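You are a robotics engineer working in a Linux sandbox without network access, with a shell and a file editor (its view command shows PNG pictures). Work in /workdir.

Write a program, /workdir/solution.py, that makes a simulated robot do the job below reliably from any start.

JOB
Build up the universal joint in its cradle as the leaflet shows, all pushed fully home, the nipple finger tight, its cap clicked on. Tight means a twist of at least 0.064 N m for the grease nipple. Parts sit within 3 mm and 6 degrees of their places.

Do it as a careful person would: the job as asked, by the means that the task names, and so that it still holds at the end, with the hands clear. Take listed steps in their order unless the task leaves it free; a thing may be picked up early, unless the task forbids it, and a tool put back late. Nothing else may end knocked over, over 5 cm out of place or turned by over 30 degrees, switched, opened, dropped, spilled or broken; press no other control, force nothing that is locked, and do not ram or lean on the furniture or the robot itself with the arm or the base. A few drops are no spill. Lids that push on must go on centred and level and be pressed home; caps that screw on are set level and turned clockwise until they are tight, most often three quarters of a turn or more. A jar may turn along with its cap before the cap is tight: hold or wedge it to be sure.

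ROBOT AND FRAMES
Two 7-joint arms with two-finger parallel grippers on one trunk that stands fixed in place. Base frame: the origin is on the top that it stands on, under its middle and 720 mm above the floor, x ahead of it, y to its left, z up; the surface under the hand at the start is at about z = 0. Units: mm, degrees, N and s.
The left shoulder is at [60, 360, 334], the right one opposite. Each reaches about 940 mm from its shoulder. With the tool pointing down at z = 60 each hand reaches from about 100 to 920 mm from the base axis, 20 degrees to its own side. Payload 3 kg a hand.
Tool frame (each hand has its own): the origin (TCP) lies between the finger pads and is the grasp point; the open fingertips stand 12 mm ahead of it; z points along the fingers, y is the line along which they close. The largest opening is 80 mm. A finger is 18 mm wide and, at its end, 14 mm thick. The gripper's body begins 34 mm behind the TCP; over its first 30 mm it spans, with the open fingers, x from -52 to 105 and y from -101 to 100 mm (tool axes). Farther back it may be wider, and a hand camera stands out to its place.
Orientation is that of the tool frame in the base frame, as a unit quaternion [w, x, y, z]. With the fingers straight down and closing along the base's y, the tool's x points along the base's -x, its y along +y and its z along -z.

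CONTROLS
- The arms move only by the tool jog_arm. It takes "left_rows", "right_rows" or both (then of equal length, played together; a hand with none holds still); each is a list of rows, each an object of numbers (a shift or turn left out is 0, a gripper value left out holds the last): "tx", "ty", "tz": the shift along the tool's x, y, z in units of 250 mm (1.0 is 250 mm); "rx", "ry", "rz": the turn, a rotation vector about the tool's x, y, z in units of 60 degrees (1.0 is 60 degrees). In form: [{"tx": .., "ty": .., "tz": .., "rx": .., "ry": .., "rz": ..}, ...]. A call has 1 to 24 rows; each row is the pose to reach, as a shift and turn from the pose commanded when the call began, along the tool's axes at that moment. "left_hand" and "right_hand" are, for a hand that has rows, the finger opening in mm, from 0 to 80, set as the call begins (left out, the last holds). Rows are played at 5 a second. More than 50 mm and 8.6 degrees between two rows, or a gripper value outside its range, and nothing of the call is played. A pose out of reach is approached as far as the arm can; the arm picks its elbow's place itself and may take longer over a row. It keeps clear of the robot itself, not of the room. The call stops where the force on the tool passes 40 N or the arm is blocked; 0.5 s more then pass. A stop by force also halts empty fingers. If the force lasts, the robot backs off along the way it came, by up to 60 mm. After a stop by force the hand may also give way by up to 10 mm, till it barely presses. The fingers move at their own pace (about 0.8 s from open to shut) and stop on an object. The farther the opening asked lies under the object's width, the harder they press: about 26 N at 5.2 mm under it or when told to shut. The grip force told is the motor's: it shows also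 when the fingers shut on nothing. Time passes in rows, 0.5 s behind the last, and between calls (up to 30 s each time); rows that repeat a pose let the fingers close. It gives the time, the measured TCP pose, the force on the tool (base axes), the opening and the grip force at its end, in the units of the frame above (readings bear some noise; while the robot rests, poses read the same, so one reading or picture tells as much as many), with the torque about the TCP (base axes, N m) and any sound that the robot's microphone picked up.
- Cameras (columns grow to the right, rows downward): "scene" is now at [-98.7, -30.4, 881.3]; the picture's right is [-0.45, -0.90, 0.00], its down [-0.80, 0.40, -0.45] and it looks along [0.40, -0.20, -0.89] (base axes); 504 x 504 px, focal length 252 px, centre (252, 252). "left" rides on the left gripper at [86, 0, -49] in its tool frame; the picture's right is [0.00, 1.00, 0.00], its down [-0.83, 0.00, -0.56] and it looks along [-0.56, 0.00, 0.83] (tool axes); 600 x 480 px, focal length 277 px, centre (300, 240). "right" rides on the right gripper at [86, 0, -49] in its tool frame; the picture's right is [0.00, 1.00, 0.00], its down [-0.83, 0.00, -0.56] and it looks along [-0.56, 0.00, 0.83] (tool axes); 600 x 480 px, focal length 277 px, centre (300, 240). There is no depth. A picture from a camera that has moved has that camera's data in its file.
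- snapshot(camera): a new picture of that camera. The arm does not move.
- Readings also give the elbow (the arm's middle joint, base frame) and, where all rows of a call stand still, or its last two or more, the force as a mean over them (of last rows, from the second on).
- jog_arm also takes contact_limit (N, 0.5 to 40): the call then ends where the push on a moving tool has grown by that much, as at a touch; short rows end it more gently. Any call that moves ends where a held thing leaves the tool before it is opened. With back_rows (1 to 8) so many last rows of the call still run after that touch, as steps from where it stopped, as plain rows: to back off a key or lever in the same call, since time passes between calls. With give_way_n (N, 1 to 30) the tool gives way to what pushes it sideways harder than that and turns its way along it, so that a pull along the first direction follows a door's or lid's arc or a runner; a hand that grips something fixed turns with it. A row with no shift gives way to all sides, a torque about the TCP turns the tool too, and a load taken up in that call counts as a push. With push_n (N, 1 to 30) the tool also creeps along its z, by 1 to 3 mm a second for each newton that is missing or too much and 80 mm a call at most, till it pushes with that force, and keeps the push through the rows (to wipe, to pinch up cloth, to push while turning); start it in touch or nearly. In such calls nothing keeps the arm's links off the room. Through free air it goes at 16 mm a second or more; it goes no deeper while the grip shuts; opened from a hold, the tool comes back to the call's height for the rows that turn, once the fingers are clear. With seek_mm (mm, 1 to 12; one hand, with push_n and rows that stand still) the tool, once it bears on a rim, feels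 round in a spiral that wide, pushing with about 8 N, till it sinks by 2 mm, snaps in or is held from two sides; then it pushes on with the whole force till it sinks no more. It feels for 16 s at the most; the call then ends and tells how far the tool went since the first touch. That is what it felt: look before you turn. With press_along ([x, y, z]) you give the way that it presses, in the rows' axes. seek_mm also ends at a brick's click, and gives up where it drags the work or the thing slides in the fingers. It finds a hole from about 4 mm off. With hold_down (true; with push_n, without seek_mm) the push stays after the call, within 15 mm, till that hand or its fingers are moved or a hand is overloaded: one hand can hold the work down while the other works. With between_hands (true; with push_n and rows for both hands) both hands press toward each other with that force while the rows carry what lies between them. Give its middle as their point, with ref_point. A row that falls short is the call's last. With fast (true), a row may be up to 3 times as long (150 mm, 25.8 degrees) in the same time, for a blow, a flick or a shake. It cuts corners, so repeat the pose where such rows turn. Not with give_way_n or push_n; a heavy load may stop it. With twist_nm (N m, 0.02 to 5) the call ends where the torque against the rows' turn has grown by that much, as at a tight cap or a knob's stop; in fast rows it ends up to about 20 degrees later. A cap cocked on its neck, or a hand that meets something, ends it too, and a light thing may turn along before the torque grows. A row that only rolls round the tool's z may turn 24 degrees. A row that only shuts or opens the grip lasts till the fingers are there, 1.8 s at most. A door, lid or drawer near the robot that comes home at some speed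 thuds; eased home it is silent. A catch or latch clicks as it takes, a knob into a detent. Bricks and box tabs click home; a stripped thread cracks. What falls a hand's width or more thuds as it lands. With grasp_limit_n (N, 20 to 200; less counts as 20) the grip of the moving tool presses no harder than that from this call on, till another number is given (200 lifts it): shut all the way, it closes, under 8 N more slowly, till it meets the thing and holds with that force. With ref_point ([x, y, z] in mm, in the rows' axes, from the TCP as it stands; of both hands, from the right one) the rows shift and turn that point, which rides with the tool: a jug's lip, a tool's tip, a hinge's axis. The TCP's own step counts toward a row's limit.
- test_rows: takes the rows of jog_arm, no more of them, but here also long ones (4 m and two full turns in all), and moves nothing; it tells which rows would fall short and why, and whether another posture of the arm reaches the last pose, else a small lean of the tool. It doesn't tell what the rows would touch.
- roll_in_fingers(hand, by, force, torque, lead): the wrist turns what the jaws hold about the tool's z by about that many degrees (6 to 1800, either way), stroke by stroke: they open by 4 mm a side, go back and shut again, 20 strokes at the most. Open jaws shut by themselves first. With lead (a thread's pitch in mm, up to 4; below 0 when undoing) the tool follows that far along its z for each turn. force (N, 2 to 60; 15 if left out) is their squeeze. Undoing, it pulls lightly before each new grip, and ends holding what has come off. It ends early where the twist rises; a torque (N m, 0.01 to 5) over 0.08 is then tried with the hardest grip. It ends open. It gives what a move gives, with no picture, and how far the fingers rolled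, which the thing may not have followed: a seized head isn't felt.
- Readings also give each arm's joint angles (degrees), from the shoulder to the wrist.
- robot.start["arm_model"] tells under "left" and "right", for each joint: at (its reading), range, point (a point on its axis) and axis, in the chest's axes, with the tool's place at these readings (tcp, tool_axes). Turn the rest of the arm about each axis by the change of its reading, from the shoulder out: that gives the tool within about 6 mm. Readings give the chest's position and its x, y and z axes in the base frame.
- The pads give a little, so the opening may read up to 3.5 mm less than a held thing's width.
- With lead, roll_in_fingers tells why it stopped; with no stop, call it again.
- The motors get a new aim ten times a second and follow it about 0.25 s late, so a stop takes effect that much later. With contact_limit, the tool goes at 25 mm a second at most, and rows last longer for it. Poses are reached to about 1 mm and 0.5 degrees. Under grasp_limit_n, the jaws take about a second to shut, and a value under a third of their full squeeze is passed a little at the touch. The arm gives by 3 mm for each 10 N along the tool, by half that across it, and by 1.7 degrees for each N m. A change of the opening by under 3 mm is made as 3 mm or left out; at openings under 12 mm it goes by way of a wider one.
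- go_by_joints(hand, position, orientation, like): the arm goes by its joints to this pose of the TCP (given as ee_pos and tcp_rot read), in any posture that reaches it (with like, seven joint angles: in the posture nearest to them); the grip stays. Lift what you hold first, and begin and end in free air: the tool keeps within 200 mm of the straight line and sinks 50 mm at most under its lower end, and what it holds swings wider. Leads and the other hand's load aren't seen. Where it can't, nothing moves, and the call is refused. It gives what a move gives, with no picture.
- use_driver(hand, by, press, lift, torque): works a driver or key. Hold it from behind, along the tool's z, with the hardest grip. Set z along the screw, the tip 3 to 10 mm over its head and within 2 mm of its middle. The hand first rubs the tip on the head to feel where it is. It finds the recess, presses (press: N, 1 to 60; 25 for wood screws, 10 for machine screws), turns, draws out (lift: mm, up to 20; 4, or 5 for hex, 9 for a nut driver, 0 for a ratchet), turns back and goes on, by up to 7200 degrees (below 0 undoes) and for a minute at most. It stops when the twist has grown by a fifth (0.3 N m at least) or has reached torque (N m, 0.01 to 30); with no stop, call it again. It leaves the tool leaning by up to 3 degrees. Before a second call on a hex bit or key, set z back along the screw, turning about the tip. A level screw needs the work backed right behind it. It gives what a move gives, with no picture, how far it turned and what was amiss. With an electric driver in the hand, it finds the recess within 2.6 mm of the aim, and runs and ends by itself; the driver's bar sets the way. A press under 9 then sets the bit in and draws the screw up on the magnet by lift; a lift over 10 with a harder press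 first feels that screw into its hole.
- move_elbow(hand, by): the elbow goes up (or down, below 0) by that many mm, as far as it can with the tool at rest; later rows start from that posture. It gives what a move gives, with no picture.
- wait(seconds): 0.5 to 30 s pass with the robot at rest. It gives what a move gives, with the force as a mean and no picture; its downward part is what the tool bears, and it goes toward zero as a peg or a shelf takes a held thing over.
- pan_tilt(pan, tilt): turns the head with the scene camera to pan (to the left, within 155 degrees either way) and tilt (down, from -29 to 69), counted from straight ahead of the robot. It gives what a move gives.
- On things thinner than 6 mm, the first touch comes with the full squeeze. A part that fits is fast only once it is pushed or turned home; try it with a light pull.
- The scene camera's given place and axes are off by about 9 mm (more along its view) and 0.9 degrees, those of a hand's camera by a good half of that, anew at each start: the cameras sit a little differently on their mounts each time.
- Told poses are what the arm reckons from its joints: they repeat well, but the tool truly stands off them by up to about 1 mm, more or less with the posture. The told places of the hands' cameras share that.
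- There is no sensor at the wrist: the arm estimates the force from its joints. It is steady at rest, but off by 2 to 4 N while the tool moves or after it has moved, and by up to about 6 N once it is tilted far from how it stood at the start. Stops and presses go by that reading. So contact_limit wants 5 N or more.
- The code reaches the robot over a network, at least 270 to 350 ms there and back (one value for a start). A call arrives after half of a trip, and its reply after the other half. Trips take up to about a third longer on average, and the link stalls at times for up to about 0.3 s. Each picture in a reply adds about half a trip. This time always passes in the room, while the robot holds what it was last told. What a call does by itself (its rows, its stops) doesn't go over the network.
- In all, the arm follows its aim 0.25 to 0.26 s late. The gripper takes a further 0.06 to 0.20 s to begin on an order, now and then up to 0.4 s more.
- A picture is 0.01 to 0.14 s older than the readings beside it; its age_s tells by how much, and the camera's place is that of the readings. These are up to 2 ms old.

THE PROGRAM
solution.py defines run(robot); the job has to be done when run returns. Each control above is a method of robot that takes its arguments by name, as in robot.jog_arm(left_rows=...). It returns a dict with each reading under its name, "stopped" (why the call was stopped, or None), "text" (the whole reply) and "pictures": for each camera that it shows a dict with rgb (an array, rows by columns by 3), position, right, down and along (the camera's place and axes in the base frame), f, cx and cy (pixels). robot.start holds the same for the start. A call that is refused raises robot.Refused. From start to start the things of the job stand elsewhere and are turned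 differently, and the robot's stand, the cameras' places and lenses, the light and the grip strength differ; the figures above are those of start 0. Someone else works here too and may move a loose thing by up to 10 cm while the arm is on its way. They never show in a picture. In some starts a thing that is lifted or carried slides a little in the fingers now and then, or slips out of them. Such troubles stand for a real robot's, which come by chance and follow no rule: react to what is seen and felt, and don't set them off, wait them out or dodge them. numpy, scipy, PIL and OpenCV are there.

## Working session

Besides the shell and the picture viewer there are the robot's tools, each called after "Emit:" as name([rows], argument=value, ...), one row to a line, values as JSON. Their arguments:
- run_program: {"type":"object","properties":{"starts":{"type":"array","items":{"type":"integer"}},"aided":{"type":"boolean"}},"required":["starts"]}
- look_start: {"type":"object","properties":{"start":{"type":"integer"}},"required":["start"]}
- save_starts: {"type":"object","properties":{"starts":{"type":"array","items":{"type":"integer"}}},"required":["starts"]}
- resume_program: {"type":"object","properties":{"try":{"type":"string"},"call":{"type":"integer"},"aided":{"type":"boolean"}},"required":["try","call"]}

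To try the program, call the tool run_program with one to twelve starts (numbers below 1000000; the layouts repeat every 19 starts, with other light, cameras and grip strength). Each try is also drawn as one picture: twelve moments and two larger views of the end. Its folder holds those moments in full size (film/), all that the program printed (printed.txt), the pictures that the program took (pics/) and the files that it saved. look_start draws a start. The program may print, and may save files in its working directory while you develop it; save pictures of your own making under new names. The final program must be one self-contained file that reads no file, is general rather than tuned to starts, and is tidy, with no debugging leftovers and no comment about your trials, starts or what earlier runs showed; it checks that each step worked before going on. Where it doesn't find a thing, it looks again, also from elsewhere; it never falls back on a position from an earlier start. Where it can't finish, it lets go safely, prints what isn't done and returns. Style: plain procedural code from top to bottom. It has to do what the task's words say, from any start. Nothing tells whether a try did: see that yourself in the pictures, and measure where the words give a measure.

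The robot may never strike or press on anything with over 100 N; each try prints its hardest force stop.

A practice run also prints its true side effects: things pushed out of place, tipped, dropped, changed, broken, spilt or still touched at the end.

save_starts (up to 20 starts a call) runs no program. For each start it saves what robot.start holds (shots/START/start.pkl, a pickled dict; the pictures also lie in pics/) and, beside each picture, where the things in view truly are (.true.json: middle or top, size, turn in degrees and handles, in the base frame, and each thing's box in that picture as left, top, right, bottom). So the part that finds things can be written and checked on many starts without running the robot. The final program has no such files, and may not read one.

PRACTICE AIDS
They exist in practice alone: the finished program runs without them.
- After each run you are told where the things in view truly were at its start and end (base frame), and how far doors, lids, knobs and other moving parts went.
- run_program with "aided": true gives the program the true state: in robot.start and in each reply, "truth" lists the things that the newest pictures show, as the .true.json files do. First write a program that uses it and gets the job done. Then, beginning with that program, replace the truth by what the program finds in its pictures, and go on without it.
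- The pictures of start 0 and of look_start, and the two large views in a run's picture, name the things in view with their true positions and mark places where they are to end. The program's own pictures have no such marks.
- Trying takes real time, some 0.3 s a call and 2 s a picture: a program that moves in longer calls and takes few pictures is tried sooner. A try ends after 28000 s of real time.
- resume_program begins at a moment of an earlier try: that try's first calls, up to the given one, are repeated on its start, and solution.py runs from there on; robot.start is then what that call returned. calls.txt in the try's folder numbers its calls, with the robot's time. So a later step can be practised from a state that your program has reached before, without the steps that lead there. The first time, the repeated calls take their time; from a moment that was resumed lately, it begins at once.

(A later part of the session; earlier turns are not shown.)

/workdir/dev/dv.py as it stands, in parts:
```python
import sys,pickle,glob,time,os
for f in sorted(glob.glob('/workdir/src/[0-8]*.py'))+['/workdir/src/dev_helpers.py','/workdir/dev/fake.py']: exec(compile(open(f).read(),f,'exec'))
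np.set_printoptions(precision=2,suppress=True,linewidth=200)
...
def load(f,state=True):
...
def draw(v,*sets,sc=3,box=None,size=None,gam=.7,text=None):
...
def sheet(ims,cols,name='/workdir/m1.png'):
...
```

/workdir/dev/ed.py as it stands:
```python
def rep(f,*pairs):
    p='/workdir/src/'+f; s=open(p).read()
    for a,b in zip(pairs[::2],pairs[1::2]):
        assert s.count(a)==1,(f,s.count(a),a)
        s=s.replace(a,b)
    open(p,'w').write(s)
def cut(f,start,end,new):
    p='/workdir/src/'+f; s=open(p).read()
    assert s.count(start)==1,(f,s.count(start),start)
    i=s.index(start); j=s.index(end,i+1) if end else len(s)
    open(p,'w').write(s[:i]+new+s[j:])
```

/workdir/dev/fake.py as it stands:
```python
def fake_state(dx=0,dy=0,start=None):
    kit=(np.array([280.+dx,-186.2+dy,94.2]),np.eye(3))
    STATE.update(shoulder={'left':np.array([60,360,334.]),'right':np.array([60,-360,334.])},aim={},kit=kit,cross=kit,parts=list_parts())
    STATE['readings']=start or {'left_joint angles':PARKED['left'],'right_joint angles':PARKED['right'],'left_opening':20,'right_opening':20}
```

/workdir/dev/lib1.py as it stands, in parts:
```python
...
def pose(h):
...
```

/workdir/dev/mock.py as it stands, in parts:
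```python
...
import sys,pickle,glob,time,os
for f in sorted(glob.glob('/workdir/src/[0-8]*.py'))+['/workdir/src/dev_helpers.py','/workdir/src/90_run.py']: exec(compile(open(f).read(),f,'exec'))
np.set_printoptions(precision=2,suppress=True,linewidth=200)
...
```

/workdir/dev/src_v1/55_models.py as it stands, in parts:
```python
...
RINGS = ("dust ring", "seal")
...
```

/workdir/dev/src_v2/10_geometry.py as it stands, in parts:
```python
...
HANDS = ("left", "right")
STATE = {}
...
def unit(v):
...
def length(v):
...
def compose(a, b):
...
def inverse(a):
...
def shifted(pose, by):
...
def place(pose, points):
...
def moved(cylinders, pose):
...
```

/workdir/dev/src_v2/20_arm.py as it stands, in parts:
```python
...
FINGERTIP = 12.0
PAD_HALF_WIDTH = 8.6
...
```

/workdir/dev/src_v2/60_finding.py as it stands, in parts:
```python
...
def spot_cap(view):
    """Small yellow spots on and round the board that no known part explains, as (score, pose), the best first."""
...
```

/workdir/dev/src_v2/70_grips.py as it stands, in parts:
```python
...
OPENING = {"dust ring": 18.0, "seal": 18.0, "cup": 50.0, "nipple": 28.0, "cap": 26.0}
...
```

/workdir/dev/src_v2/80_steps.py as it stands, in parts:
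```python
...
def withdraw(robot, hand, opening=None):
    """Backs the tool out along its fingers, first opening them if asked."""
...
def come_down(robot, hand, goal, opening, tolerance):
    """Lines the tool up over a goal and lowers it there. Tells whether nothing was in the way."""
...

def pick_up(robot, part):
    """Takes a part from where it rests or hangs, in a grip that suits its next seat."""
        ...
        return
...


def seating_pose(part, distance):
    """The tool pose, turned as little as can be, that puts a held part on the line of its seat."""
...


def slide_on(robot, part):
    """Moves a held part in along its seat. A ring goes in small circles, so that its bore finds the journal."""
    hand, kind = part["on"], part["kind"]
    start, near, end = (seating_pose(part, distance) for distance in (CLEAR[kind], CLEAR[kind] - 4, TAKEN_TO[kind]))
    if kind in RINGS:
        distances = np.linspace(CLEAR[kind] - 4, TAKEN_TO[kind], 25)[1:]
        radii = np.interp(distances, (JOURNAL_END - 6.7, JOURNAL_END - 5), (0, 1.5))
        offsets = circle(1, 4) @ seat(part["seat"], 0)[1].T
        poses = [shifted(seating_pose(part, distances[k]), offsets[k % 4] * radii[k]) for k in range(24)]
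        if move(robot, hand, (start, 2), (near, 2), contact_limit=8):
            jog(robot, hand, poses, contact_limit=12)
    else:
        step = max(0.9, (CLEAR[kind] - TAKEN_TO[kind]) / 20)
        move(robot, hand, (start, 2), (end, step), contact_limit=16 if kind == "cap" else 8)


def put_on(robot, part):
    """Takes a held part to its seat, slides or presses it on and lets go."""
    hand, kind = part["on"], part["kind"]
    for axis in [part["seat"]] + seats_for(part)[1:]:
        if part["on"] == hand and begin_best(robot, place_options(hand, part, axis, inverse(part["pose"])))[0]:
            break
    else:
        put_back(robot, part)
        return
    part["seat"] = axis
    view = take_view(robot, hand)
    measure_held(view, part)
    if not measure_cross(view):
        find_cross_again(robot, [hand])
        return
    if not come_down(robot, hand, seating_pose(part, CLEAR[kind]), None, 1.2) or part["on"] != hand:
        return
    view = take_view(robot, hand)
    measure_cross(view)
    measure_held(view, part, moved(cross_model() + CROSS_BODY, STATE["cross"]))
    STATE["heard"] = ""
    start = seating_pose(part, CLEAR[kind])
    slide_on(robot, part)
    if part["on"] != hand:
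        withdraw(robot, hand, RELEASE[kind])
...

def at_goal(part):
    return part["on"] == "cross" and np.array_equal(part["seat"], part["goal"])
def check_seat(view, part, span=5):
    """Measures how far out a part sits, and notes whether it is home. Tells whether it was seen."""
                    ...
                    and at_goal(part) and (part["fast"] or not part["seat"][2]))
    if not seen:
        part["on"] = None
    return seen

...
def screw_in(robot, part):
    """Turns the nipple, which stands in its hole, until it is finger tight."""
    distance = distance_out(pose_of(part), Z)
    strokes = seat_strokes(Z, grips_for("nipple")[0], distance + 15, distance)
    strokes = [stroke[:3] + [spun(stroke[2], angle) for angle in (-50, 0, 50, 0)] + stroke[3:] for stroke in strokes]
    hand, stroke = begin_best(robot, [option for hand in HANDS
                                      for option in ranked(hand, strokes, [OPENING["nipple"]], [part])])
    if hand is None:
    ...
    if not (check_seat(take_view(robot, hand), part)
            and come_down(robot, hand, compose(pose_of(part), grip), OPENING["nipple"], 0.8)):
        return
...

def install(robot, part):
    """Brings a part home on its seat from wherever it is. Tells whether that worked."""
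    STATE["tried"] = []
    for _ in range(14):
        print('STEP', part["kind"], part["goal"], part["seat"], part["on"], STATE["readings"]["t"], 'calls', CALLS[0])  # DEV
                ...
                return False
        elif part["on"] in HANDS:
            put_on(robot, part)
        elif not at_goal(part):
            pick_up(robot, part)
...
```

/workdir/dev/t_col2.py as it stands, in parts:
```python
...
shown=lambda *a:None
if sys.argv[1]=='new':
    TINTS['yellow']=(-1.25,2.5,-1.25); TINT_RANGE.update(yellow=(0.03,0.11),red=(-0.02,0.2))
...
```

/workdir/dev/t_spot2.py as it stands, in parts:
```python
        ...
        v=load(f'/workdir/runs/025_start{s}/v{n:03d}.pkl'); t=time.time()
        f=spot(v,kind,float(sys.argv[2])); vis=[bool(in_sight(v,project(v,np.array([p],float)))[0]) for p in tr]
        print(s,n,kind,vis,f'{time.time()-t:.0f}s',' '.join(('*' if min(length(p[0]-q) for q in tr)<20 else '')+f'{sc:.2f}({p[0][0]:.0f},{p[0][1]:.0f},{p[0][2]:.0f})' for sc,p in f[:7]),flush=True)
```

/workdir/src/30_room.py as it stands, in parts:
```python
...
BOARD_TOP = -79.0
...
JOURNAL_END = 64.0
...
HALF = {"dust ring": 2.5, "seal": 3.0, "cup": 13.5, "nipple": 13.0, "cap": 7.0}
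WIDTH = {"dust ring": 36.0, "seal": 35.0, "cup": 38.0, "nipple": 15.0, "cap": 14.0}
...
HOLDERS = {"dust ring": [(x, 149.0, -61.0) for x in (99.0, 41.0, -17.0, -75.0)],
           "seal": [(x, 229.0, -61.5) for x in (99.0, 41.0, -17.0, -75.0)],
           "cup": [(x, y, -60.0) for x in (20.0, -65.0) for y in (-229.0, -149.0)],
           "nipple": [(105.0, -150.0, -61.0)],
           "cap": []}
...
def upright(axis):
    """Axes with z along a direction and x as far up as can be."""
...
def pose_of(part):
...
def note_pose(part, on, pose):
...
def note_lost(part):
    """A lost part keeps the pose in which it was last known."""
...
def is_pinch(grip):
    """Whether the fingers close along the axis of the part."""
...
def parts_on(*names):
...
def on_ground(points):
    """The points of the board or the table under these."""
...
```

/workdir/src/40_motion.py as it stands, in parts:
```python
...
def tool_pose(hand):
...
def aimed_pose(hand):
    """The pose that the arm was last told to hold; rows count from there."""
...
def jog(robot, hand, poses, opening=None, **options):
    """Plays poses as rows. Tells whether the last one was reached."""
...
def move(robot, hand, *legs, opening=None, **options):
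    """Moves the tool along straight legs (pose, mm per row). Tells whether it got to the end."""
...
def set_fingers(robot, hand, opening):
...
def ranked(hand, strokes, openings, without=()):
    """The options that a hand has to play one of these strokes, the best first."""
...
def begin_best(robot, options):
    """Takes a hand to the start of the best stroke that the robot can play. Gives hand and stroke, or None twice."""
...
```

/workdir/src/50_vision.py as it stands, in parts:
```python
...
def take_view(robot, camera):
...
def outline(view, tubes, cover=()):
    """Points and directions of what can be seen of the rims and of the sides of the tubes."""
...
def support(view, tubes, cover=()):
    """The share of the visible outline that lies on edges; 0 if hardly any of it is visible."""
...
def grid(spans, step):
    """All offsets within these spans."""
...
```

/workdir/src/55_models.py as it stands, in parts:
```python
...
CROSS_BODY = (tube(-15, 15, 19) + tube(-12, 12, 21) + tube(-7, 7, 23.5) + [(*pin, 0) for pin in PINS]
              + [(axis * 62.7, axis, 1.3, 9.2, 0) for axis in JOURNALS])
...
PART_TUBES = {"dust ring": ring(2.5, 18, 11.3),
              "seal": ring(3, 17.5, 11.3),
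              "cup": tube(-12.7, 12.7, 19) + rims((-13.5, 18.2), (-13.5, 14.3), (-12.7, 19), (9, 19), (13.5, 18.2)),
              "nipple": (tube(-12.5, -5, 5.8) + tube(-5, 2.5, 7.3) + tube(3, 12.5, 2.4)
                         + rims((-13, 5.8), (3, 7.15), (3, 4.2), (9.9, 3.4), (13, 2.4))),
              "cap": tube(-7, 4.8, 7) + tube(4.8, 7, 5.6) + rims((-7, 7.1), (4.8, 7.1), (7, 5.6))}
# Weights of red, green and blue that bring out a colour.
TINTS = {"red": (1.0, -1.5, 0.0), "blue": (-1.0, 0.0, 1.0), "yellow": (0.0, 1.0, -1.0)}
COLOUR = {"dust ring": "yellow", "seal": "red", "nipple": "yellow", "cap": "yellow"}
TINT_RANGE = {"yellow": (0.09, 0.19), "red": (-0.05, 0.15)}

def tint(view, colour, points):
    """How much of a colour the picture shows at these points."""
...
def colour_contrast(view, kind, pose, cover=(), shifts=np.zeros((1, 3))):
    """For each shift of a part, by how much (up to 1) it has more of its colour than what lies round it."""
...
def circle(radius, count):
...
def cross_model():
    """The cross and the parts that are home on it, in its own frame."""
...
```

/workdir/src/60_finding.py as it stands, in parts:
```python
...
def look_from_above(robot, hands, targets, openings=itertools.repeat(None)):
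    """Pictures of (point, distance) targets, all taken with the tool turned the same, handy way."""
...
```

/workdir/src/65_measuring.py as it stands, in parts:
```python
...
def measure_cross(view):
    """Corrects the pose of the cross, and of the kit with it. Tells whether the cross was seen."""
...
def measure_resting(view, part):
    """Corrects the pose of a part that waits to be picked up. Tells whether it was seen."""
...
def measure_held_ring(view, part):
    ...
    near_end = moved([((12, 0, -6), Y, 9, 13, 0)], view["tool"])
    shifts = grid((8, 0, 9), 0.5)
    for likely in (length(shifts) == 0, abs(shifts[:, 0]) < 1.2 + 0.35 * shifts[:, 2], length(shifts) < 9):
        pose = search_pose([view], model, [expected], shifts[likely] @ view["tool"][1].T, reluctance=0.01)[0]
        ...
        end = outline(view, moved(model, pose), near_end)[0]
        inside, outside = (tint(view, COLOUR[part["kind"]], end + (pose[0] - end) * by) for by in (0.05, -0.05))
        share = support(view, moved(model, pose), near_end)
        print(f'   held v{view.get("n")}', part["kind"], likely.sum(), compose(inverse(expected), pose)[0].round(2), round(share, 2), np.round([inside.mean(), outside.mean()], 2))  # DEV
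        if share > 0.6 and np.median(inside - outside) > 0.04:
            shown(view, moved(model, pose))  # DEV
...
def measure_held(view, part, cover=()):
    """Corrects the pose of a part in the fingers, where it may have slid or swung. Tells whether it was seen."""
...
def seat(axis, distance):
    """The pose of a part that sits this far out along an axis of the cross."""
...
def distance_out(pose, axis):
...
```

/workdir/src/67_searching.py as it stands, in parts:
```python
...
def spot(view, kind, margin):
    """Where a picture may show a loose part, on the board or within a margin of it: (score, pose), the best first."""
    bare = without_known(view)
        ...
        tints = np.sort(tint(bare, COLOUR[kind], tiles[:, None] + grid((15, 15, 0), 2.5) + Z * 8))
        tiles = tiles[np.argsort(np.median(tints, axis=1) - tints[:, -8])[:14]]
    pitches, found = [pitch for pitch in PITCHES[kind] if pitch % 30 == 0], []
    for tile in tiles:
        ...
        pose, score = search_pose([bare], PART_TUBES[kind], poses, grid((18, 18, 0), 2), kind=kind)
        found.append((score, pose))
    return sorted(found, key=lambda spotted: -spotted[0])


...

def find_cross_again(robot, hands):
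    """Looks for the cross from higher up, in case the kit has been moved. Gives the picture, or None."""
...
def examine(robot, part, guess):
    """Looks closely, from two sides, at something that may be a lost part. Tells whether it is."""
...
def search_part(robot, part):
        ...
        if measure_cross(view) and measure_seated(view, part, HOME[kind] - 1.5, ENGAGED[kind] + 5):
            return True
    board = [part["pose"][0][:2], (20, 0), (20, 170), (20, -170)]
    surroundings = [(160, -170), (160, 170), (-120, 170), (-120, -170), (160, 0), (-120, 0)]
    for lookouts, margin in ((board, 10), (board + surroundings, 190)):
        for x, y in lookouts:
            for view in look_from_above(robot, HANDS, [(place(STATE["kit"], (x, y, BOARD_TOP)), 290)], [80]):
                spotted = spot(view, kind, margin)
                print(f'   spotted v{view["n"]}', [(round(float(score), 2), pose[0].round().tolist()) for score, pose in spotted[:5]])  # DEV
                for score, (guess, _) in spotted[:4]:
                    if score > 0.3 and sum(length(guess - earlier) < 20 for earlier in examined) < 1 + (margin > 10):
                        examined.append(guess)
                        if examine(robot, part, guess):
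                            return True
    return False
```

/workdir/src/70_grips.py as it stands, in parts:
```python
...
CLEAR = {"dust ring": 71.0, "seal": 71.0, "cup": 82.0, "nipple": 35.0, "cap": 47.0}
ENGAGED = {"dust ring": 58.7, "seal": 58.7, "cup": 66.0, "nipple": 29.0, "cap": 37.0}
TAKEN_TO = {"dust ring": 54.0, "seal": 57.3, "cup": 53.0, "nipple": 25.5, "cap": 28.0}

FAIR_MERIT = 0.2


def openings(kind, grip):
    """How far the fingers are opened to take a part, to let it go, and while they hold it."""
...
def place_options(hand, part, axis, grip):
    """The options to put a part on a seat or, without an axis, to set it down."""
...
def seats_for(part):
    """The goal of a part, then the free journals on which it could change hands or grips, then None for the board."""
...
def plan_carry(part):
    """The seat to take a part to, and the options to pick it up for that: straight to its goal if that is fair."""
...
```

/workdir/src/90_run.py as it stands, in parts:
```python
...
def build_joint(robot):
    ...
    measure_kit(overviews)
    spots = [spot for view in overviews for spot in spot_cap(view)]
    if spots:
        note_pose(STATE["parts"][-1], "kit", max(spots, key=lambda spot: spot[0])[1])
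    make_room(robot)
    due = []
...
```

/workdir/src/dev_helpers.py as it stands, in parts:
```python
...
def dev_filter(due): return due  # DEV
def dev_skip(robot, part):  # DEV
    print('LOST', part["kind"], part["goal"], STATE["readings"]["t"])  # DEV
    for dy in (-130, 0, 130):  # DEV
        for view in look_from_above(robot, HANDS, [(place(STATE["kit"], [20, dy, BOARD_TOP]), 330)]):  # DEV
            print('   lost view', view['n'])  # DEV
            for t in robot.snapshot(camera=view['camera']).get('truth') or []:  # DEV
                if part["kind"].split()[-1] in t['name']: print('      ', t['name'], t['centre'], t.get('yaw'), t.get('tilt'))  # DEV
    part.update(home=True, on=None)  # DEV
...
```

```bash
cd /workdir; sed -i "s/^if sys.argv\[1\]=='new':/k=float(sys.argv[1])\nif 1:/; s/TINTS\['yellow'\]=.*/TINTS['yellow']=(-k\/2,1+k,-1-k\/2); TINT_RANGE.update(yellow=(0.09,0.19+0.02*k),red=(-0.02,0.2))/" dev/t_col2.py; export OMP_NUM_THREADS=1 OPENBLAS_NUM_THREADS=1; (python3 dev/t_col2.py 0.6 > /tmp/o0 2>&1 & python3 dev/t_col2.py 1.0 > /tmp/o1 2>&1; wait); grep -v seal /tmp/o0; echo; grep -v seal /tmp/o1
```

```text
('resting', 'dust ring') 48 median 0.94 0.84@19:21 0.84@32:21 0.85@23:25 0.86@19:15 0.86@30:21 0.87@21:25 0.87@32:15 0.88@33:28 0.88@35:19
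('held', 'dust ring') 90 median 0.1 0.0@28:11 0.02@30:11 0.03@32:11 0.04@32:10 0.04@34:11 0.05@26:28 0.06@22:11 0.06@26:11 0.06@34:10
('seated', 'dust ring') 134 median 0.59 -0.04@21:106 0.24@28:26 0.25@30:32 0.27@32:26 0.28@29:24 0.3@23:30 0.3@28:37 0.31@26:26 0.31@30:26
('resting', 'nipple') 11 median 0.97 0.71@30:86 0.74@33:79 0.78@35:76 0.83@19:84 0.97@22:78 0.97@23:84 0.97@26:76 0.97@28:85 0.99@21:80
('seated', 'nipple') 33 median 0.92 0.77@26:82 0.83@23:90 0.84@28:89 0.88@19:90 0.88@35:79 0.89@22:82 0.89@26:80 0.9@30:92 0.9@32:80
('resting', 'cap') 11 median 0.91 0.64@35:84 0.65@23:92 0.78@21:88 0.82@30:94 0.86@32:84 0.91@34:86 0.94@26:84 0.95@33:87 0.97@19:92
('seated', 'cap') 12 median 1.0 0.69@35:87 0.71@22:89 0.73@33:90 0.9@23:97 0.91@30:99 1.0@19:95 1.0@21:91 1.0@23:95 1.0@28:96

('resting', 'dust ring') 48 median 0.94 0.85@19:21 0.86@23:25 0.87@29:19 0.87@30:21 0.87@32:21 0.88@34:21 0.89@19:15 0.89@21:25 0.89@32:15
('held', 'dust ring') 90 median 0.11 -0.01@28:11 0.01@30:11 0.01@32:11 0.02@34:11 0.03@32:10 0.05@26:11 0.05@26:28 0.05@30:10 0.05@34:10
('seated', 'dust ring') 134 median 0.61 -0.03@21:106 0.24@28:26 0.25@30:32 0.28@32:26 0.29@29:24 0.31@23:30 0.31@30:26 0.32@26:26 0.33@28:37
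('resting', 'nipple') 11 median 0.97 0.71@30:86 0.75@33:79 0.78@35:76 0.83@19:84 0.96@26:76 0.97@22:78 0.98@23:84 0.99@21:80 0.99@28:85
('seated', 'nipple') 33 median 0.93 0.82@26:82 0.86@23:90 0.87@28:89 0.87@35:79 0.89@19:90 0.89@22:82 0.89@32:82 0.9@26:80 0.9@30:92
('resting', 'cap') 11 median 0.92 0.66@23:92 0.67@35:84 0.8@21:88 0.82@30:94 0.87@32:84 0.92@34:86 0.94@26:84 0.96@33:87 0.98@19:92
('seated', 'cap') 12 median 1.0 0.7@35:87 0.71@22:89 0.74@33:90 0.91@23:97 0.92@30:99 0.99@19:95 1.0@21:91 1.0@23:95 1.0@28:96
```

```bash
cd /workdir; cat > /tmp/e.py <<'EOF'
exec(open('/workdir/dev/ed.py').read())
rep('55_models.py','"yellow": (0.0, 1.0, -1.0)}','"yellow": (-0.35, 1.7, -1.35)}','{"yellow": (0.09, 0.19), "red": (-0.05, 0.15)}','{"yellow": (0.09, 0.205), "red": (-0.02, 0.2)}')
EOF
python3 /tmp/e.py; cat > /tmp/t.py <<'EOF'
exec(open('/workdir/dev/dv.py').read())
shown=lambda *a:None
ims=[]
for s,n in ((28,11),(30,11),(32,11),(34,11),(26,28),(33,22),(33,23),(29,30)):
    v=load(f'/workdir/runs/025_start{s}/v{n:03d}.pkl')
    if not parts_on(*HANDS): continue
    p=parts_on(*HANDS)[0]; print(s,measure_held(v,p))
    ims.append(draw(v,outline(v,moved(PART_TUBES[p['kind']][:1],compose(v['tool'],p['pose'])))[0],box=[200,200,400,400],size=400,text=f'{s}:{n}'))
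sheet(ims,4)
EOF
python3 /tmp/t.py; grep -h "held v" runs/025_*/printed.txt | grep -v "ring 1 \|seal 1 " | grep "ring\|seal"
```

```text
   held v11 dust ring 1 [-0.01  0.   -0.01] 1.0 [0.1  0.11]
   held v11 dust ring 223 [-0.45 -0.    0.54] 1.0 [0.11 0.11]
   held v11 dust ring 983 [-0.45 -0.    0.54] 1.0 [0.11 0.11]
28 False
   held v11 dust ring 1 [0.02 0.   0.01] 1.0 [0.12 0.1 ]
   held v11 dust ring 223 [-0.4   0.    0.57] 1.0 [0.12 0.1 ]
   held v11 dust ring 983 [-0.4   0.    0.57] 1.0 [0.12 0.1 ]
30 False
   held v11 dust ring 1 [-0.01 -0.   -0.01] 1.0 [0.15 0.13]
   held v11 dust ring 223 [-0.43  0.    0.55] 1.0 [0.15 0.13]
   held v11 dust ring 983 [-0.43  0.    0.55] 1.0 [0.15 0.13]
32 False
   held v11 dust ring 1 [0. 0. 0.] 1.0 [0.13 0.09]
   held v11 dust ring 223 [-2.13 -0.    2.9 ] 1.0 [0.13 0.09]
   held v11 dust ring 983 [-2.99  0.    4.  ] 1.0 [0.13 0.09]
34 False
   held v28 dust ring 1 [0.09 0.   0.08] 0.57 [0.21 0.11]
   held v28 dust ring 223 [0.59 0.   0.58] 0.48 [0.16 0.11]
   held v28 dust ring 983 [0.59 0.   0.58] 0.48 [0.16 0.11]
26 False
   held v22 dust ring 1 [ 0.08 -0.    0.06] 0.09 [0.22 0.22]
   held v22 dust ring 223 [2.87 0.   8.92] 1.0 [0.21 0.1 ]
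33 True
   held v23 dust ring 1 [-0.03  0.   -0.02] 1.0 [0.21 0.09]
33 True
   held v29 dust ring 223 [-1.03  0.    1.48] 0.55 [0.19 0.09]
   held v29 dust ring 983 [ 1.88  0.   -3.09] 0.73 [0.2  0.09]
   held v32 dust ring 223 [-1.6  -0.    1.43] 1.0 [0.21 0.1 ]
   held v28 dust ring 223 [0.59 0.   0.58] 0.39 [0.16 0.11]
   held v28 dust ring 983 [0.59 0.   0.58] 0.39 [0.16 0.11]
   held v11 dust ring 223 [-0.45 -0.    0.54] 1.0 [0.15 0.11]
   held v11 dust ring 983 [-0.45 -0.    0.54] 1.0 [0.15 0.11]
   held v33 seal 223 [-1.16 -0.   -0.62] 0.88 [ 0.39 -0.08]
   held v55 seal 223 [-0.06 -0.    2.96] 1.0 [ 0.31 -0.05]
   held v45 seal 223 [0.52 0.   1.02] 0.88 [ 0.42 -0.04]
   held v22 dust ring 223 [2.87 0.   8.91] 1.0 [0.2 0.1]
   held v36 seal 223 [ 1.07 -0.    0.05] 0.29 [-0.07 -0.06]
   held v36 seal 983 [-4.47 -0.    1.02] 1.0 [ 0.41 -0.07]
   held v38 seal 223 [-0.1   0.    2.92] 1.0 [ 0.37 -0.02]
   held v23 dust ring 223 [ 1.57 -0.    1.05] 0.37 [0.18 0.11]
   held v23 dust ring 983 [ 2.01 -0.    0.5 ] 0.4 [0.18 0.11]
   held v51 seal 223 [-1.2  -0.   -0.66] 0.22 [0.22 0.  ]
   held v51 seal 983 [-2.81 -0.    0.26] 0.86 [0.37 0.02]
```

View /workdir/m1.png

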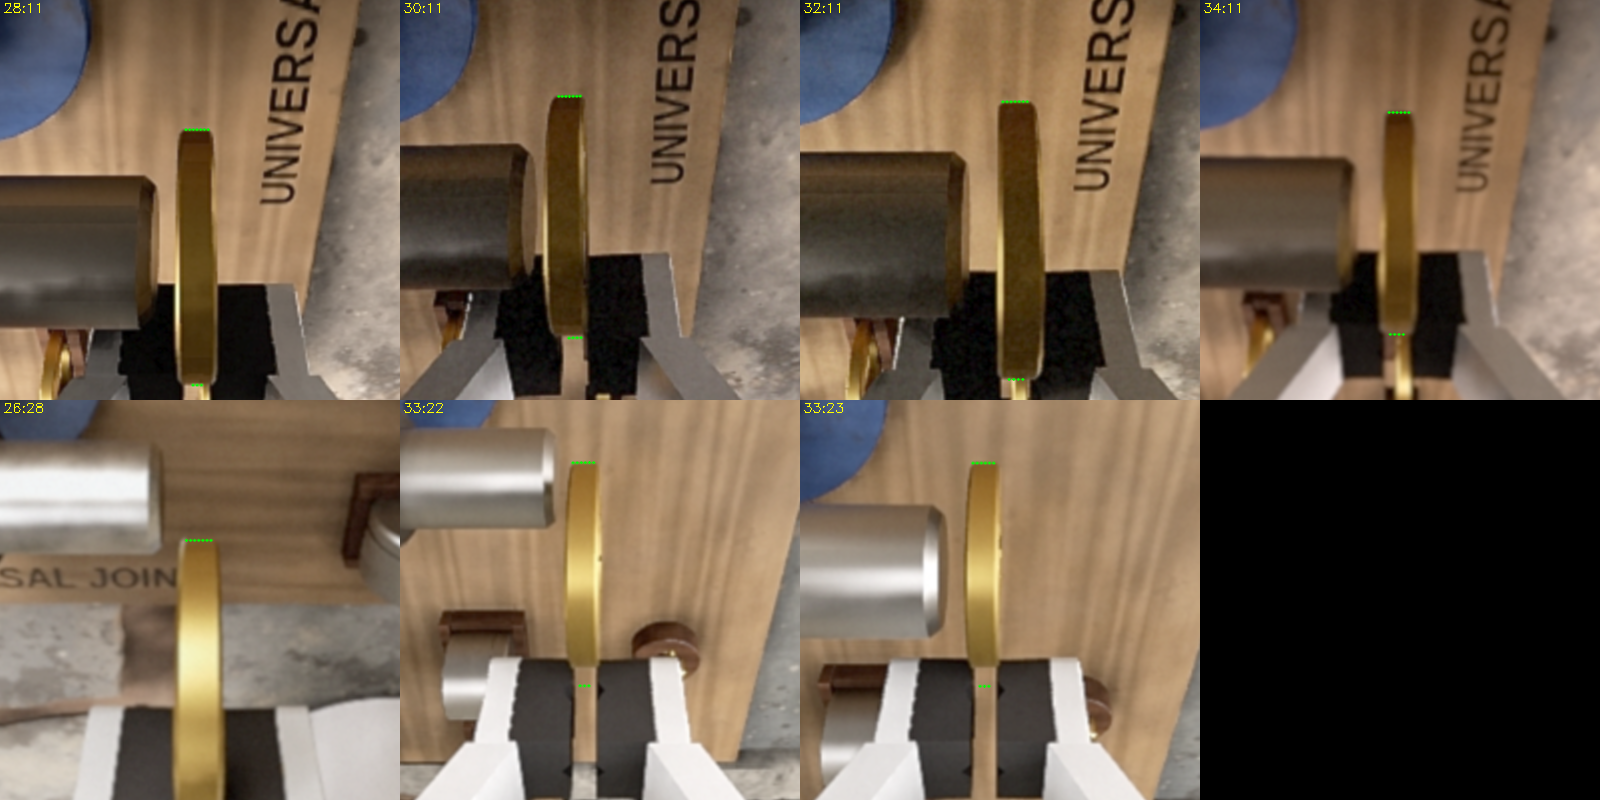

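```bash
cd /workdir; cat > /tmp/e.py <<'EOF'
exec(open('/workdir/dev/ed.py').read())
rep('55_models.py','"yellow": (-0.35, 1.7, -1.35)}','"yellow": (-0.35, 1.7, -1.35), "warm": (0.5, 0.5, -1.0)}')
rep('65_measuring.py','''    shifts = grid((8, 0, 9), 0.5)
''','''    shifts, shares = grid((8, 0, 9), 0.5), []
''','''tint(view, COLOUR[part["kind"]], end + (pose[0] - end) * by) for by in (0.05, -0.05))
        share = support(view, moved(model, pose), near_end)
''','''tint(view, "warm", end + (pose[0] - end) * by) for by in (0.05, -0.05))
        shares.append(support(view, moved(model, pose), near_end))
''','round(share, 2), np.round([inside','round(shares[-1], 2), np.round([inside','if share > 0.6 and np.median','if shares[-1] > 0.6 and np.median',
'''            return True
    return False
''','''            return True
    return shares[0] > 0.35
''')
rep('67_searching.py','''        tiles = tiles[np.argsort(np.median(tints, axis=1) - tints[:, -8])[:14]]
''','''        tiles = tiles[np.argsort(np.maximum(np.median(tints, axis=1), np.median(tints)) - tints[:, -8])[:10]]
''','''        found.append((score, pose))
''','''        found.append((score + (colour_contrast(bare, kind, pose)[0] - 0.6 if kind in COLOUR else 0), pose))
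''')
cut('67_searching.py','    board = [part["pose"]',None,'''    board = [part["pose"][0][:2], (20, 0), (20, 170), (20, -170)]
    surroundings = itertools.product((-130, 170), (-200, 0, 200))
    for lookouts, margin in ((board, 20), (surroundings, 190)):
        spotted = []
        for x, y in lookouts:
            for view in look_from_above(robot, HANDS, [(place(STATE["kit"], (x, y, BOARD_TOP)), 290)], [80]):
                spotted += spot(view, kind, margin)
                print(f'   spotted v{view["n"]}', [(round(float(score), 2), pose[0].round().tolist()) for score, pose in spotted[:0] + spot.last[:4]])  # DEV
        most = len(examined) + 6
        for score, (guess, _) in sorted(spotted, key=lambda found: -found[0]):
            if score > 0.1 and len(examined) < most and all(length(guess - earlier) > 20 for earlier in examined):
                examined.append(guess)
                if examine(robot, part, guess):
                    return True
    return False

''')
rep('67_searching.py','''    return sorted(found, key=lambda spotted: -spotted[0])
''','''    spot.last = sorted(found, key=lambda spotted: -spotted[0])  # DEV
    return found
''','''within a margin of it: (score, pose), the best first."""''','''within a margin of it, as (score, pose)."""''')

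cut('80_steps.py','def pick_up(','def seating_pose','''def feel_along(robot, hand, start, end):
    """Moves a held part from start to end in small circles that die away, so that it finds its way on or in."""
    offsets = circle(1, 4) @ upright(unit(end[0] - start[0])).T
    shares = np.arange(1, 25) / 24
    radii = np.interp((1 - shares) * length(end[0] - start[0]), (1.5, 3), (0, 1.5))
    poses = [shifted(start, (end[0] - start[0]) * shares[k] + offsets[k % 4] * radii[k]) for k in range(24)]
    return jog(robot, hand, poses, contact_limit=10)


def tip_height(pose):
    """How far the fingertips are over the ground."""
    corners = place(pose, [(side * PAD_HALF_WIDTH, 0, FINGERTIP) for side in (-1, 1)])
    return (corners - on_ground(corners))[:, 2].min()


def pick_up(robot, part):
    """Takes a part from where it rests or hangs, in a grip that suits its next seat."""
    kind = part["kind"]
    axis, options = plan_carry(part)
    hand, stroke = begin_best(robot, options)
    if hand is None:
        return
    stroke = [compose(inverse(pose_of(part)), pose) for pose in stroke]
    opening, _, width = openings(kind, stroke[1])
    view = take_view(robot, hand)
    if not (check_seat(view, part) if part["on"] == "cross" else measure_resting(view, part)):
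        note_lost(part)
        return
    _, grasp, free, away = (compose(pose_of(part), pose) for pose in stroke)
    low = tip_height(grasp) < 1.8
    if not come_down(robot, hand, shifted(grasp, Z * 3 * low), opening, 0.9 if is_pinch(stroke[1]) else 1.4):
        return
    if low:
        move(robot, hand, (shifted(grasp, -Z * 4), 0.6), contact_limit=6)
        note_pose(part, "kit", shifted(pose_of(part), -Z * tip_height(tool_pose(hand))))
    # A seal that is held across is squeezed only a little, so that it stays round.
    squeezed = kind == "seal" and not is_pinch(stroke[1])
    if abs(set_fingers(robot, hand, width - SQUEEZE if squeezed else 0) - width + 1) > 2.5 + squeezed:
        withdraw(robot, hand, opening)
        return
    note_pose(part, hand, pose_of(part))
    part.update(pose=(part["pose"][0] * [1, 0, 1], part["pose"][1]), seat=axis, home=False)
    part["taken at"] = part["pose"][0]
    move(robot, hand, (free, 7), (away, 20))


''')
cut('80_steps.py','def slide_on(','def at_goal','''def slide_on(robot, part):
    """Moves a held part in along its seat. Rings, and cups that would not go on, feel their way over the end."""
    hand, kind = part["on"], part["kind"]
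    start, end = (seating_pose(part, distance) for distance in (CLEAR[kind], TAKEN_TO[kind]))
    if kind in RINGS or kind == "cup" and part["misses"]:
        near, over = (seating_pose(part, JOURNAL_END + HALF[kind] + by) for by in (0.5, -10))
        if not (move(robot, hand, (start, 2), (near, 2), contact_limit=8) and feel_along(robot, hand, near, over)):
            return
        start = over
    move(robot, hand, (start, 2), (end, max(0.9, length(end[0] - start[0]) / 20)), contact_limit=16 if kind == "cap" else 8)


def put_back(robot, part):
    """Sets a held part down, in a holder if it can."""
    hand, kind, grip = part["on"], part["kind"], inverse(part["pose"])
    stroke = begin_best(robot, place_options(hand, part, None, grip))[1]
    if stroke and come_down(robot, hand, shifted(stroke[1], Z * 11), None, 1.2) and part["on"] == hand:
        feel_along(robot, hand, aimed_pose(hand), shifted(stroke[1], -Z * 3))
        note_pose(part, "kit", compose(shifted(stroke[1], -Z * 3), inverse(grip)))
        if all(length(part["pose"][0] - centre) > 3 for centre in HOLDERS[kind]):
            note_lost(part)
        withdraw(robot, hand, openings(kind, grip)[1])


def holds_well(view, part, cover=()):
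    """Measures a held part. Tells whether it is still gripped well enough to be fitted."""
    seen = measure_held(view, part, cover)
    return not is_pinch(inverse(part["pose"])) or seen and length(part["pose"][0] - part["taken at"]) < 4


def put_on(robot, part):
    """Takes a held part to its seat, slides or presses it on and lets go."""
    hand, kind, grip = part["on"], part["kind"], inverse(part["pose"])
    for axis in [part["seat"]] + seats_for(part)[1:]:
        if axis is None or begin_best(robot, place_options(hand, part, axis, grip))[0] or part["on"] != hand:
            break
    part["seat"] = axis
    if axis is None or part["on"] != hand:
        return
    view = take_view(robot, hand)
    if not holds_well(view, part):
        part["seat"] = None
        return
    if not measure_cross(view):
        find_cross_again(robot, [hand])
        return
    if not come_down(robot, hand, seating_pose(part, CLEAR[kind]), None, 1.2) or part["on"] != hand:
        return
    view = take_view(robot, hand)
    measure_cross(view)
    well_held = holds_well(view, part, moved(cross_model() + CROSS_BODY, STATE["cross"]))
    STATE["heard"] = ""
    start = seating_pose(part, CLEAR[kind])
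    if well_held:
        slide_on(robot, part)
    distance = distance_out(pose_of(part), axis)
    print('   taken to', distance.round(2), STATE["heard"])  # DEV
    if part["on"] == hand and distance > ENGAGED[kind]:
        move(robot, hand, (start, 4))
        withdraw(robot, hand)
        part["misses"] += 1
        if part["misses"] % 2 == 0 or not well_held:
            part["seat"] = None
        return
    if part["on"] == hand:
        note_pose(part, "cross", seat(axis, distance))
        part["fast"] = "snap" in STATE["heard"]
    withdraw(robot, hand, openings(kind, grip)[1])
    if part["on"] == "cross":
        check_seat(take_view(robot, hand), part)


''')
rep('80_steps.py','''    if not seen:
        part["on"] = None
''','''    if not seen:
        note_lost(part)
''','''ranked(hand, strokes, [OPENING["nipple"]], [part])])''','''ranked(hand, strokes, [opening], [part])])''',
'''compose(pose_of(part), grip), OPENING["nipple"], 0.8)''','''compose(pose_of(part), grip), opening, 0.8)''',
'''    distance = distance_out(pose_of(part), Z)
    strokes = seat''','''    distance, opening = distance_out(pose_of(part), Z), WIDTH["nipple"] + 13
    strokes = seat''',
'''        elif part["on"] in HANDS:
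            put_on(robot, part)
''','''        elif part["on"] in HANDS:
            (put_back if part["seat"] is None else put_on)(robot, part)
''','for _ in range(14):','for _ in range(20):')
cut('80_steps.py','def find_cross_again','def install','')
rep('70_grips.py','FAIR_MERIT = 0.2\n','FAIR_MERIT = 0.2\nSQUEEZE = 2.5\n')
rep('90_run.py','''    spots = [spot for view in overviews for spot in spot_cap(view)]
    if spots:
        note_pose(STATE["parts"][-1], "kit", max(spots, key=lambda spot: spot[0])[1])
''','''    score, (centre, _) = max((found for view in overviews for found in spot(view, "cap", 70)), key=lambda found: found[0])
    print('cap', score, centre)  # DEV
    if score > 0.3:
        note_pose(STATE["parts"][-1], "kit", (centre, np.eye(3)))
''')
cut('dev_helpers.py','def dev_skip',None,'''def dev_skip(robot, part):  # DEV
    print('LOST', part["kind"], part["goal"], STATE["readings"]["t"])  # DEV
    for t in robot.snapshot(camera='scene').get('truth') or []:  # DEV
        if part["kind"].split()[-1] in t['name']: print('      ', t['name'], t['centre'], t.get('yaw'), t.get('tilt'))  # DEV
    part.update(home=True, on=None)  # DEV
    return True  # DEV
''')
EOF
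python3 /tmp/e.py; cat > dev/t_cap4.py <<'EOF'
exec(open('/workdir/dev/dv.py').read())
for d in sorted(glob.glob('/workdir/runs/025_*')+glob.glob('/workdir/runs/022_*'))[int(sys.argv[1])::2]:
    load(d+'/v009.pkl'); cap=STATE['parts'][-1]; was=pose_of(cap)[0].round(); cap['on']=None; out=[]
    for n in (1,5):
        v=load(f'{d}/v{n:03d}.pkl',False); spot(v,'cap',70); out+=spot.last
    out.sort(key=lambda a:-a[0]); g=[]
    print(d[-11:],was,' '.join(('*' if length(p[0]-was)<20 else '')+f'{sc:.2f}({p[0][0]:.0f},{p[0][1]:.0f},{p[0][2]:.0f}|{p[1][2,2]:.0f})' for sc,p in out[:8]),flush=True)
EOF
export OMP_NUM_THREADS=1 OPENBLAS_NUM_THREADS=1; (python3 dev/t_cap4.py 0 > /tmp/o0 2>&1 & python3 dev/t_cap4.py 1 > /tmp/o1 2>&1; wait); cat /tmp/o0 /tmp/o1; sed -i 's/f=spot(v,kind,float(sys.argv\[2\]));/spot(v,kind,float(sys.argv[2])); f=spot.last;/' dev/t_spot2.py; sed -i "s/(21,(96,97,98),'cup'.*(21,(103/(21,(103/; s/,(23,(105.*$/]/" dev/t_spot2.py;  (python3 dev/t_spot2.py 0 20 > /tmp/o0 2>&1 & python3 dev/t_spot2.py 1 20 > /tmp/o1 2>&1; wait); cat /tmp/o0 /tmp/o1
```

```text
022_start10 [ 499. -456.    7.] *1.48(497,-458,7|1) *1.48(497,-458,7|1) *1.47(499,-458,7|1) *1.45(499,-458,7|1) 0.38(547,-336,7|0) 0.28(543,-372,7|-1) 0.23(545,-372,7|-1) 0.12(547,-336,7|0)
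/022_start3 [ 182. -316.    8.] *1.60(182,-316,7|-1) *1.60(182,-316,7|-1) *1.57(182,-318,7|1) *1.57(182,-318,7|1) *1.55(182,-318,7|-1) *1.49(180,-318,7|1) 0.31(546,-322,7|-1) 0.31(546,-322,7|-1)
025_start19 [ 419. -432.   23.] *1.29(422,-435,23|1) *1.20(425,-441,8|-1) *1.18(422,-435,23|1) 1.10(425,-445,8|-1) 0.49(431,-449,8|0) 0.49(490,-319,8|-1) 0.36(498,-287,8|0) 0.27(498,-319,8|0)
025_start22 [ 182. -315.    7.] *1.55(182,-315,7|-1) *1.54(182,-315,7|-1) *1.53(180,-317,7|1) *1.45(182,-315,7|-1) *1.43(180,-315,7|1) *1.41(180,-317,7|1) 0.37(548,-284,7|0) 0.28(546,-322,7|-1)
025_start26 [ 430. -304.   22.] *1.23(430,-305,22|-1) *1.18(428,-305,22|-1) *1.17(428,-305,22|-1) *1.12(428,-303,22|-1) 0.42(536,-303,7|-1) 0.25(546,-321,7|-1) 0.20(548,-323,7|0) 0.08(544,-295,7|0)
025_start29 [ 497. -460.    7.] *1.48(499,-459,7|1) *1.43(499,-459,7|1) *1.41(499,-459,7|1) 0.35(547,-373,7|-1) 0.35(547,-373,7|-1) 0.34(547,-339,7|0) 0.06(547,-337,7|-1) -0.14(425,-389,22|-1)
025_start32 [ 385. -489.   22.] *1.06(388,-502,7|1) *1.04(386,-490,22|1) *1.02(386,-492,22|1) *0.95(388,-496,7|1) 0.43(392,-502,7|0) 0.36(544,-372,7|-1) *0.30(392,-498,7|0) 0.28(546,-372,7|-1)
025_start34 [ 394. -324.   22.] *1.30(397,-324,22|1) *1.22(397,-324,22|1) *1.01(395,-326,22|1) *1.00(395,-326,22|1) 0.26(543,-420,7|-1) 0.25(541,-418,7|-1) 0.22(545,-422,7|0) 0.21(539,-418,7|0)
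/022_start2 [ 340. -261.   22.] *1.50(340,-260,22|-1) *1.27(342,-260,22|1) *0.50(340,-260,22|-1) 0.35(498,-424,7|-1) 0.35(498,-424,7|-1) 0.25(494,-418,7|-1) 0.22(492,-418,7|0) 0.19(498,-386,7|0)
/022_start4 [ 282. -257.   22.] *1.38(282,-257,23|-1) *1.38(282,-257,23|-1) *1.27(282,-257,23|-1) 0.28(492,-469,8|-1) 0.28(492,-467,8|-1) 0.24(492,-469,8|0) *0.22(282,-259,23|0) *0.22(282,-259,23|0)
025_start21 [ 339. -259.   22.] *1.09(337,-260,22|-1) *0.92(339,-260,22|1) *0.84(341,-258,22|1) *0.52(341,-260,22|1) 0.27(495,-422,7|-1) 0.25(495,-422,7|0) 0.23(487,-418,7|1) 0.11(497,-386,7|0)
025_start23 [ 281. -256.   22.] *1.25(283,-256,22|-1) *1.21(281,-256,22|-1) *0.91(283,-258,22|-1) 0.38(323,-176,22|-1) 0.35(323,-174,22|-1) 0.26(499,-470,7|0) 0.22(497,-472,7|0) 0.18(489,-464,7|0)
025_start28 [ 405. -348.   22.] *1.40(404,-348,22|-1) *1.27(406,-350,22|-1) 0.32(548,-374,7|-1) 0.27(546,-372,7|-1) 0.12(548,-330,7|0) 0.02(548,-336,7|-1) -0.11(478,60,7|-1) -0.13(220,62,7|1)
025_start30 [ 265. -324.   23.] *1.11(266,-324,22|-1) 0.28(496,-340,7|0) 0.27(496,-372,7|-1) 0.23(498,-372,7|-1) *0.19(264,-324,22|1) 0.09(498,-336,7|-1) -0.20(428,-488,7|0) -0.24(430,-490,7|0)
025_start33 [ 219. -370.   23.] *1.52(217,-371,22|-1) *1.45(217,-371,22|-1) *1.42(213,-375,7|-1) 1.41(211,-381,7|-1) 1.40(211,-381,7|-1) *1.31(211,-377,7|1) *0.70(215,-377,22|-1) 0.40(548,-286,7|0)
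025_start35 [ 334. -382.   22.] *1.15(335,-380,22|-1) *1.14(335,-380,22|-1) *1.12(337,-380,22|-1) *1.12(337,-380,22|-1) 0.26(495,-323,7|-1) 0.20(495,-323,7|0) 0.07(497,-285,7|0) 0.07(393,-337,22|-1)
29 11 dust ring [True] 5s *0.67(448,-121,33) *0.42(452,-114,33) *0.16(456,-104,33) -0.11(473,-498,17) -0.18(364,-99,33) -0.18(289,-497,17) -0.20(257,-491,32)
29 12 dust ring [True] 4s *0.74(448,-119,33) *0.36(452,-116,33) *0.35(446,-127,33) 0.17(395,-511,11) 0.05(240,41,17) -0.22(435,-477,33) -0.25(237,-217,32)
29 13 dust ring [True] 4s *0.80(448,-119,33) *0.48(452,-120,33) *0.25(446,-127,32) -0.15(295,-217,33) -0.20(453,-340,33) -0.21(364,-87,33) -0.25(317,-403,33)
35 11 dust ring [True] 5s *0.71(320,-40,33) 0.26(320,-24,33) -0.11(198,20,26) -0.11(322,-412,33) -0.14(324,-348,33) -0.15(314,-234,33) -0.19(264,-54,26)
35 12 dust ring [True] 5s 0.75(320,-38,33) 0.18(320,-24,33) -0.03(322,-404,33) -0.16(316,-208,33) -0.17(322,-348,33) -0.22(222,-44,32) -0.23(406,-446,17)
35 13 dust ring [True] 5s *0.86(320,-40,33) *0.45(320,-48,33) -0.05(336,-380,33) -0.11(322,-392,33) -0.12(178,-156,32) -0.17(176,-204,32) -0.22(400,-354,32)
33 25 dust ring [True] 6s *1.08(421,-225,18) *0.99(418,-227,27) *0.96(423,-226,18) *0.74(422,-228,18) 0.08(220,-383,32) 0.07(220,-383,32) 0.06(214,-383,17)
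33 26 dust ring [True] 5s *1.60(421,-225,18) *1.39(423,-226,18) *1.29(420,-227,18) *1.10(422,-228,18) 0.09(210,-379,17) 0.06(220,-383,32) 0.03(220,-383,32)
33 27 dust ring [True] 5s *0.84(423,-224,18) *0.84(421,-223,18) *0.56(422,-228,18) *0.56(422,-227,18) 0.10(212,-383,17) 0.05(220,-349,34) -0.16(295,-169,34)
26 86 cap [True] 1s *1.48(421,-196,22) *0.49(425,-194,22) -0.21(204,-51,7) -0.21(349,-332,22) -0.23(242,-55,22) -0.25(279,-171,22) -0.27(273,-325,22)
26 87 cap [True] 1s *0.85(421,-196,22) -0.05(435,-336,22) -0.19(294,-425,22) -0.21(349,-328,22) -0.23(408,-470,7) -0.24(192,39,7) -0.29(335,-210,22)
26 88 cap [True] 1s *1.13(419,-196,22) *0.48(419,-202,22) -0.15(435,-334,22) -0.20(315,-339,22) -0.24(472,-404,22) -0.27(347,-332,22) -0.27(295,-175,22)
21 108 dust ring [True] 5s *1.05(244,-259,27) 0.53(490,-418,17) *0.48(257,-249,34) 0.42(499,-392,17) *0.33(237,-246,32) *0.24(248,-275,32) 0.20(470,-405,32)
21 109 dust ring [True] 4s 0.55(499,-388,12) 0.48(496,-414,19) *0.48(248,-253,32) 0.16(323,-366,27) 0.12(324,-365,27) *0.11(247,-249,32) 0.11(323,-365,27)
21 110 dust ring [True] 4s *0.97(244,-259,27) 0.34(193,-254,3) 0.24(197,-248,17) *0.21(237,-249,34) 0.19(203,-240,32) 0.16(204,-242,32) -0.10(214,28,17)
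29 16 dust ring [True, True] 5s *0.89(266,-349,33) *0.63(448,-121,33) *0.63(266,-343,32) *0.34(265,-367,33) *0.34(452,-113,33) *0.10(456,-103,33) -0.17(317,-387,33)
29 17 dust ring [True, True] 5s *0.87(266,-357,33) *0.73(448,-119,33) *0.66(266,-343,33) 0.47(265,-369,32) *0.37(444,-127,33) *0.33(452,-115,33) 0.06(393,-513,18)
29 18 dust ring [True, True] 4s *1.00(266,-347,33) *0.92(448,-119,33) *0.81(266,-343,33) *0.31(452,-121,27) *0.30(263,-367,33) *0.16(446,-127,32) 0.09(333,-509,12)
35 16 dust ring [True] 5s *0.46(239,-112,18) *0.44(240,-112,18) *0.38(251,-110,32) *0.34(252,-108,32) 0.27(235,-140,33) 0.09(261,-144,32) *0.05(227,-116,32)
35 17 dust ring [True] 5s *0.85(241,-114,26) *0.84(242,-114,26) 0.30(257,-110,33) -0.02(335,-384,33) -0.06(313,-236,33) -0.12(320,-404,33) -0.16(227,-116,33)
35 18 dust ring [True] 5s *1.35(239,-112,18) *1.34(240,-112,18) 1.01(320,-40,33) 0.48(320,-50,33) 0.39(254,-116,33) 0.37(253,-118,33) 0.10(228,-106,33)
29 51 seal [True] 5s *0.89(313,-7,33) 0.88(313,17,18) *0.72(315,-7,33) 0.09(425,-99,32) -0.01(263,52,12) -0.02(257,-98,32) -0.03(309,19,18)
29 52 seal [False] 5s 0.28(239,42,17) 0.15(421,43,17) 0.14(345,41,17) 0.13(435,43,17) 0.13(385,43,17) 0.10(455,43,17) 0.07(425,-95,32)
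29 53 seal [True] 5s *1.20(313,-7,33) *1.15(315,-11,33) 0.26(369,-13,33) 0.23(261,-90,32) 0.15(369,-87,33) 0.13(425,-85,32) 0.10(425,-85,32)
21 103 seal [True] 4s *0.86(229,-243,32) *0.54(238,-250,27) *0.50(235,-248,19) 0.28(250,-124,33) 0.24(416,-125,32) 0.07(418,-47,32) -0.06(418,-411,27)
21 104 seal [True] 4s *0.72(232,-243,33) *0.66(239,-239,33) *0.59(243,-238,33) 0.35(334,-460,32) 0.30(250,-458,32) 0.25(252,-40,33) 0.24(360,-117,33)
21 105 seal [True] 5s *0.77(238,-241,32) *0.77(237,-241,32) *0.75(238,-242,32) *0.74(237,-242,32) 0.44(361,-35,33) 0.39(360,-111,33) 0.14(420,-111,32)
```

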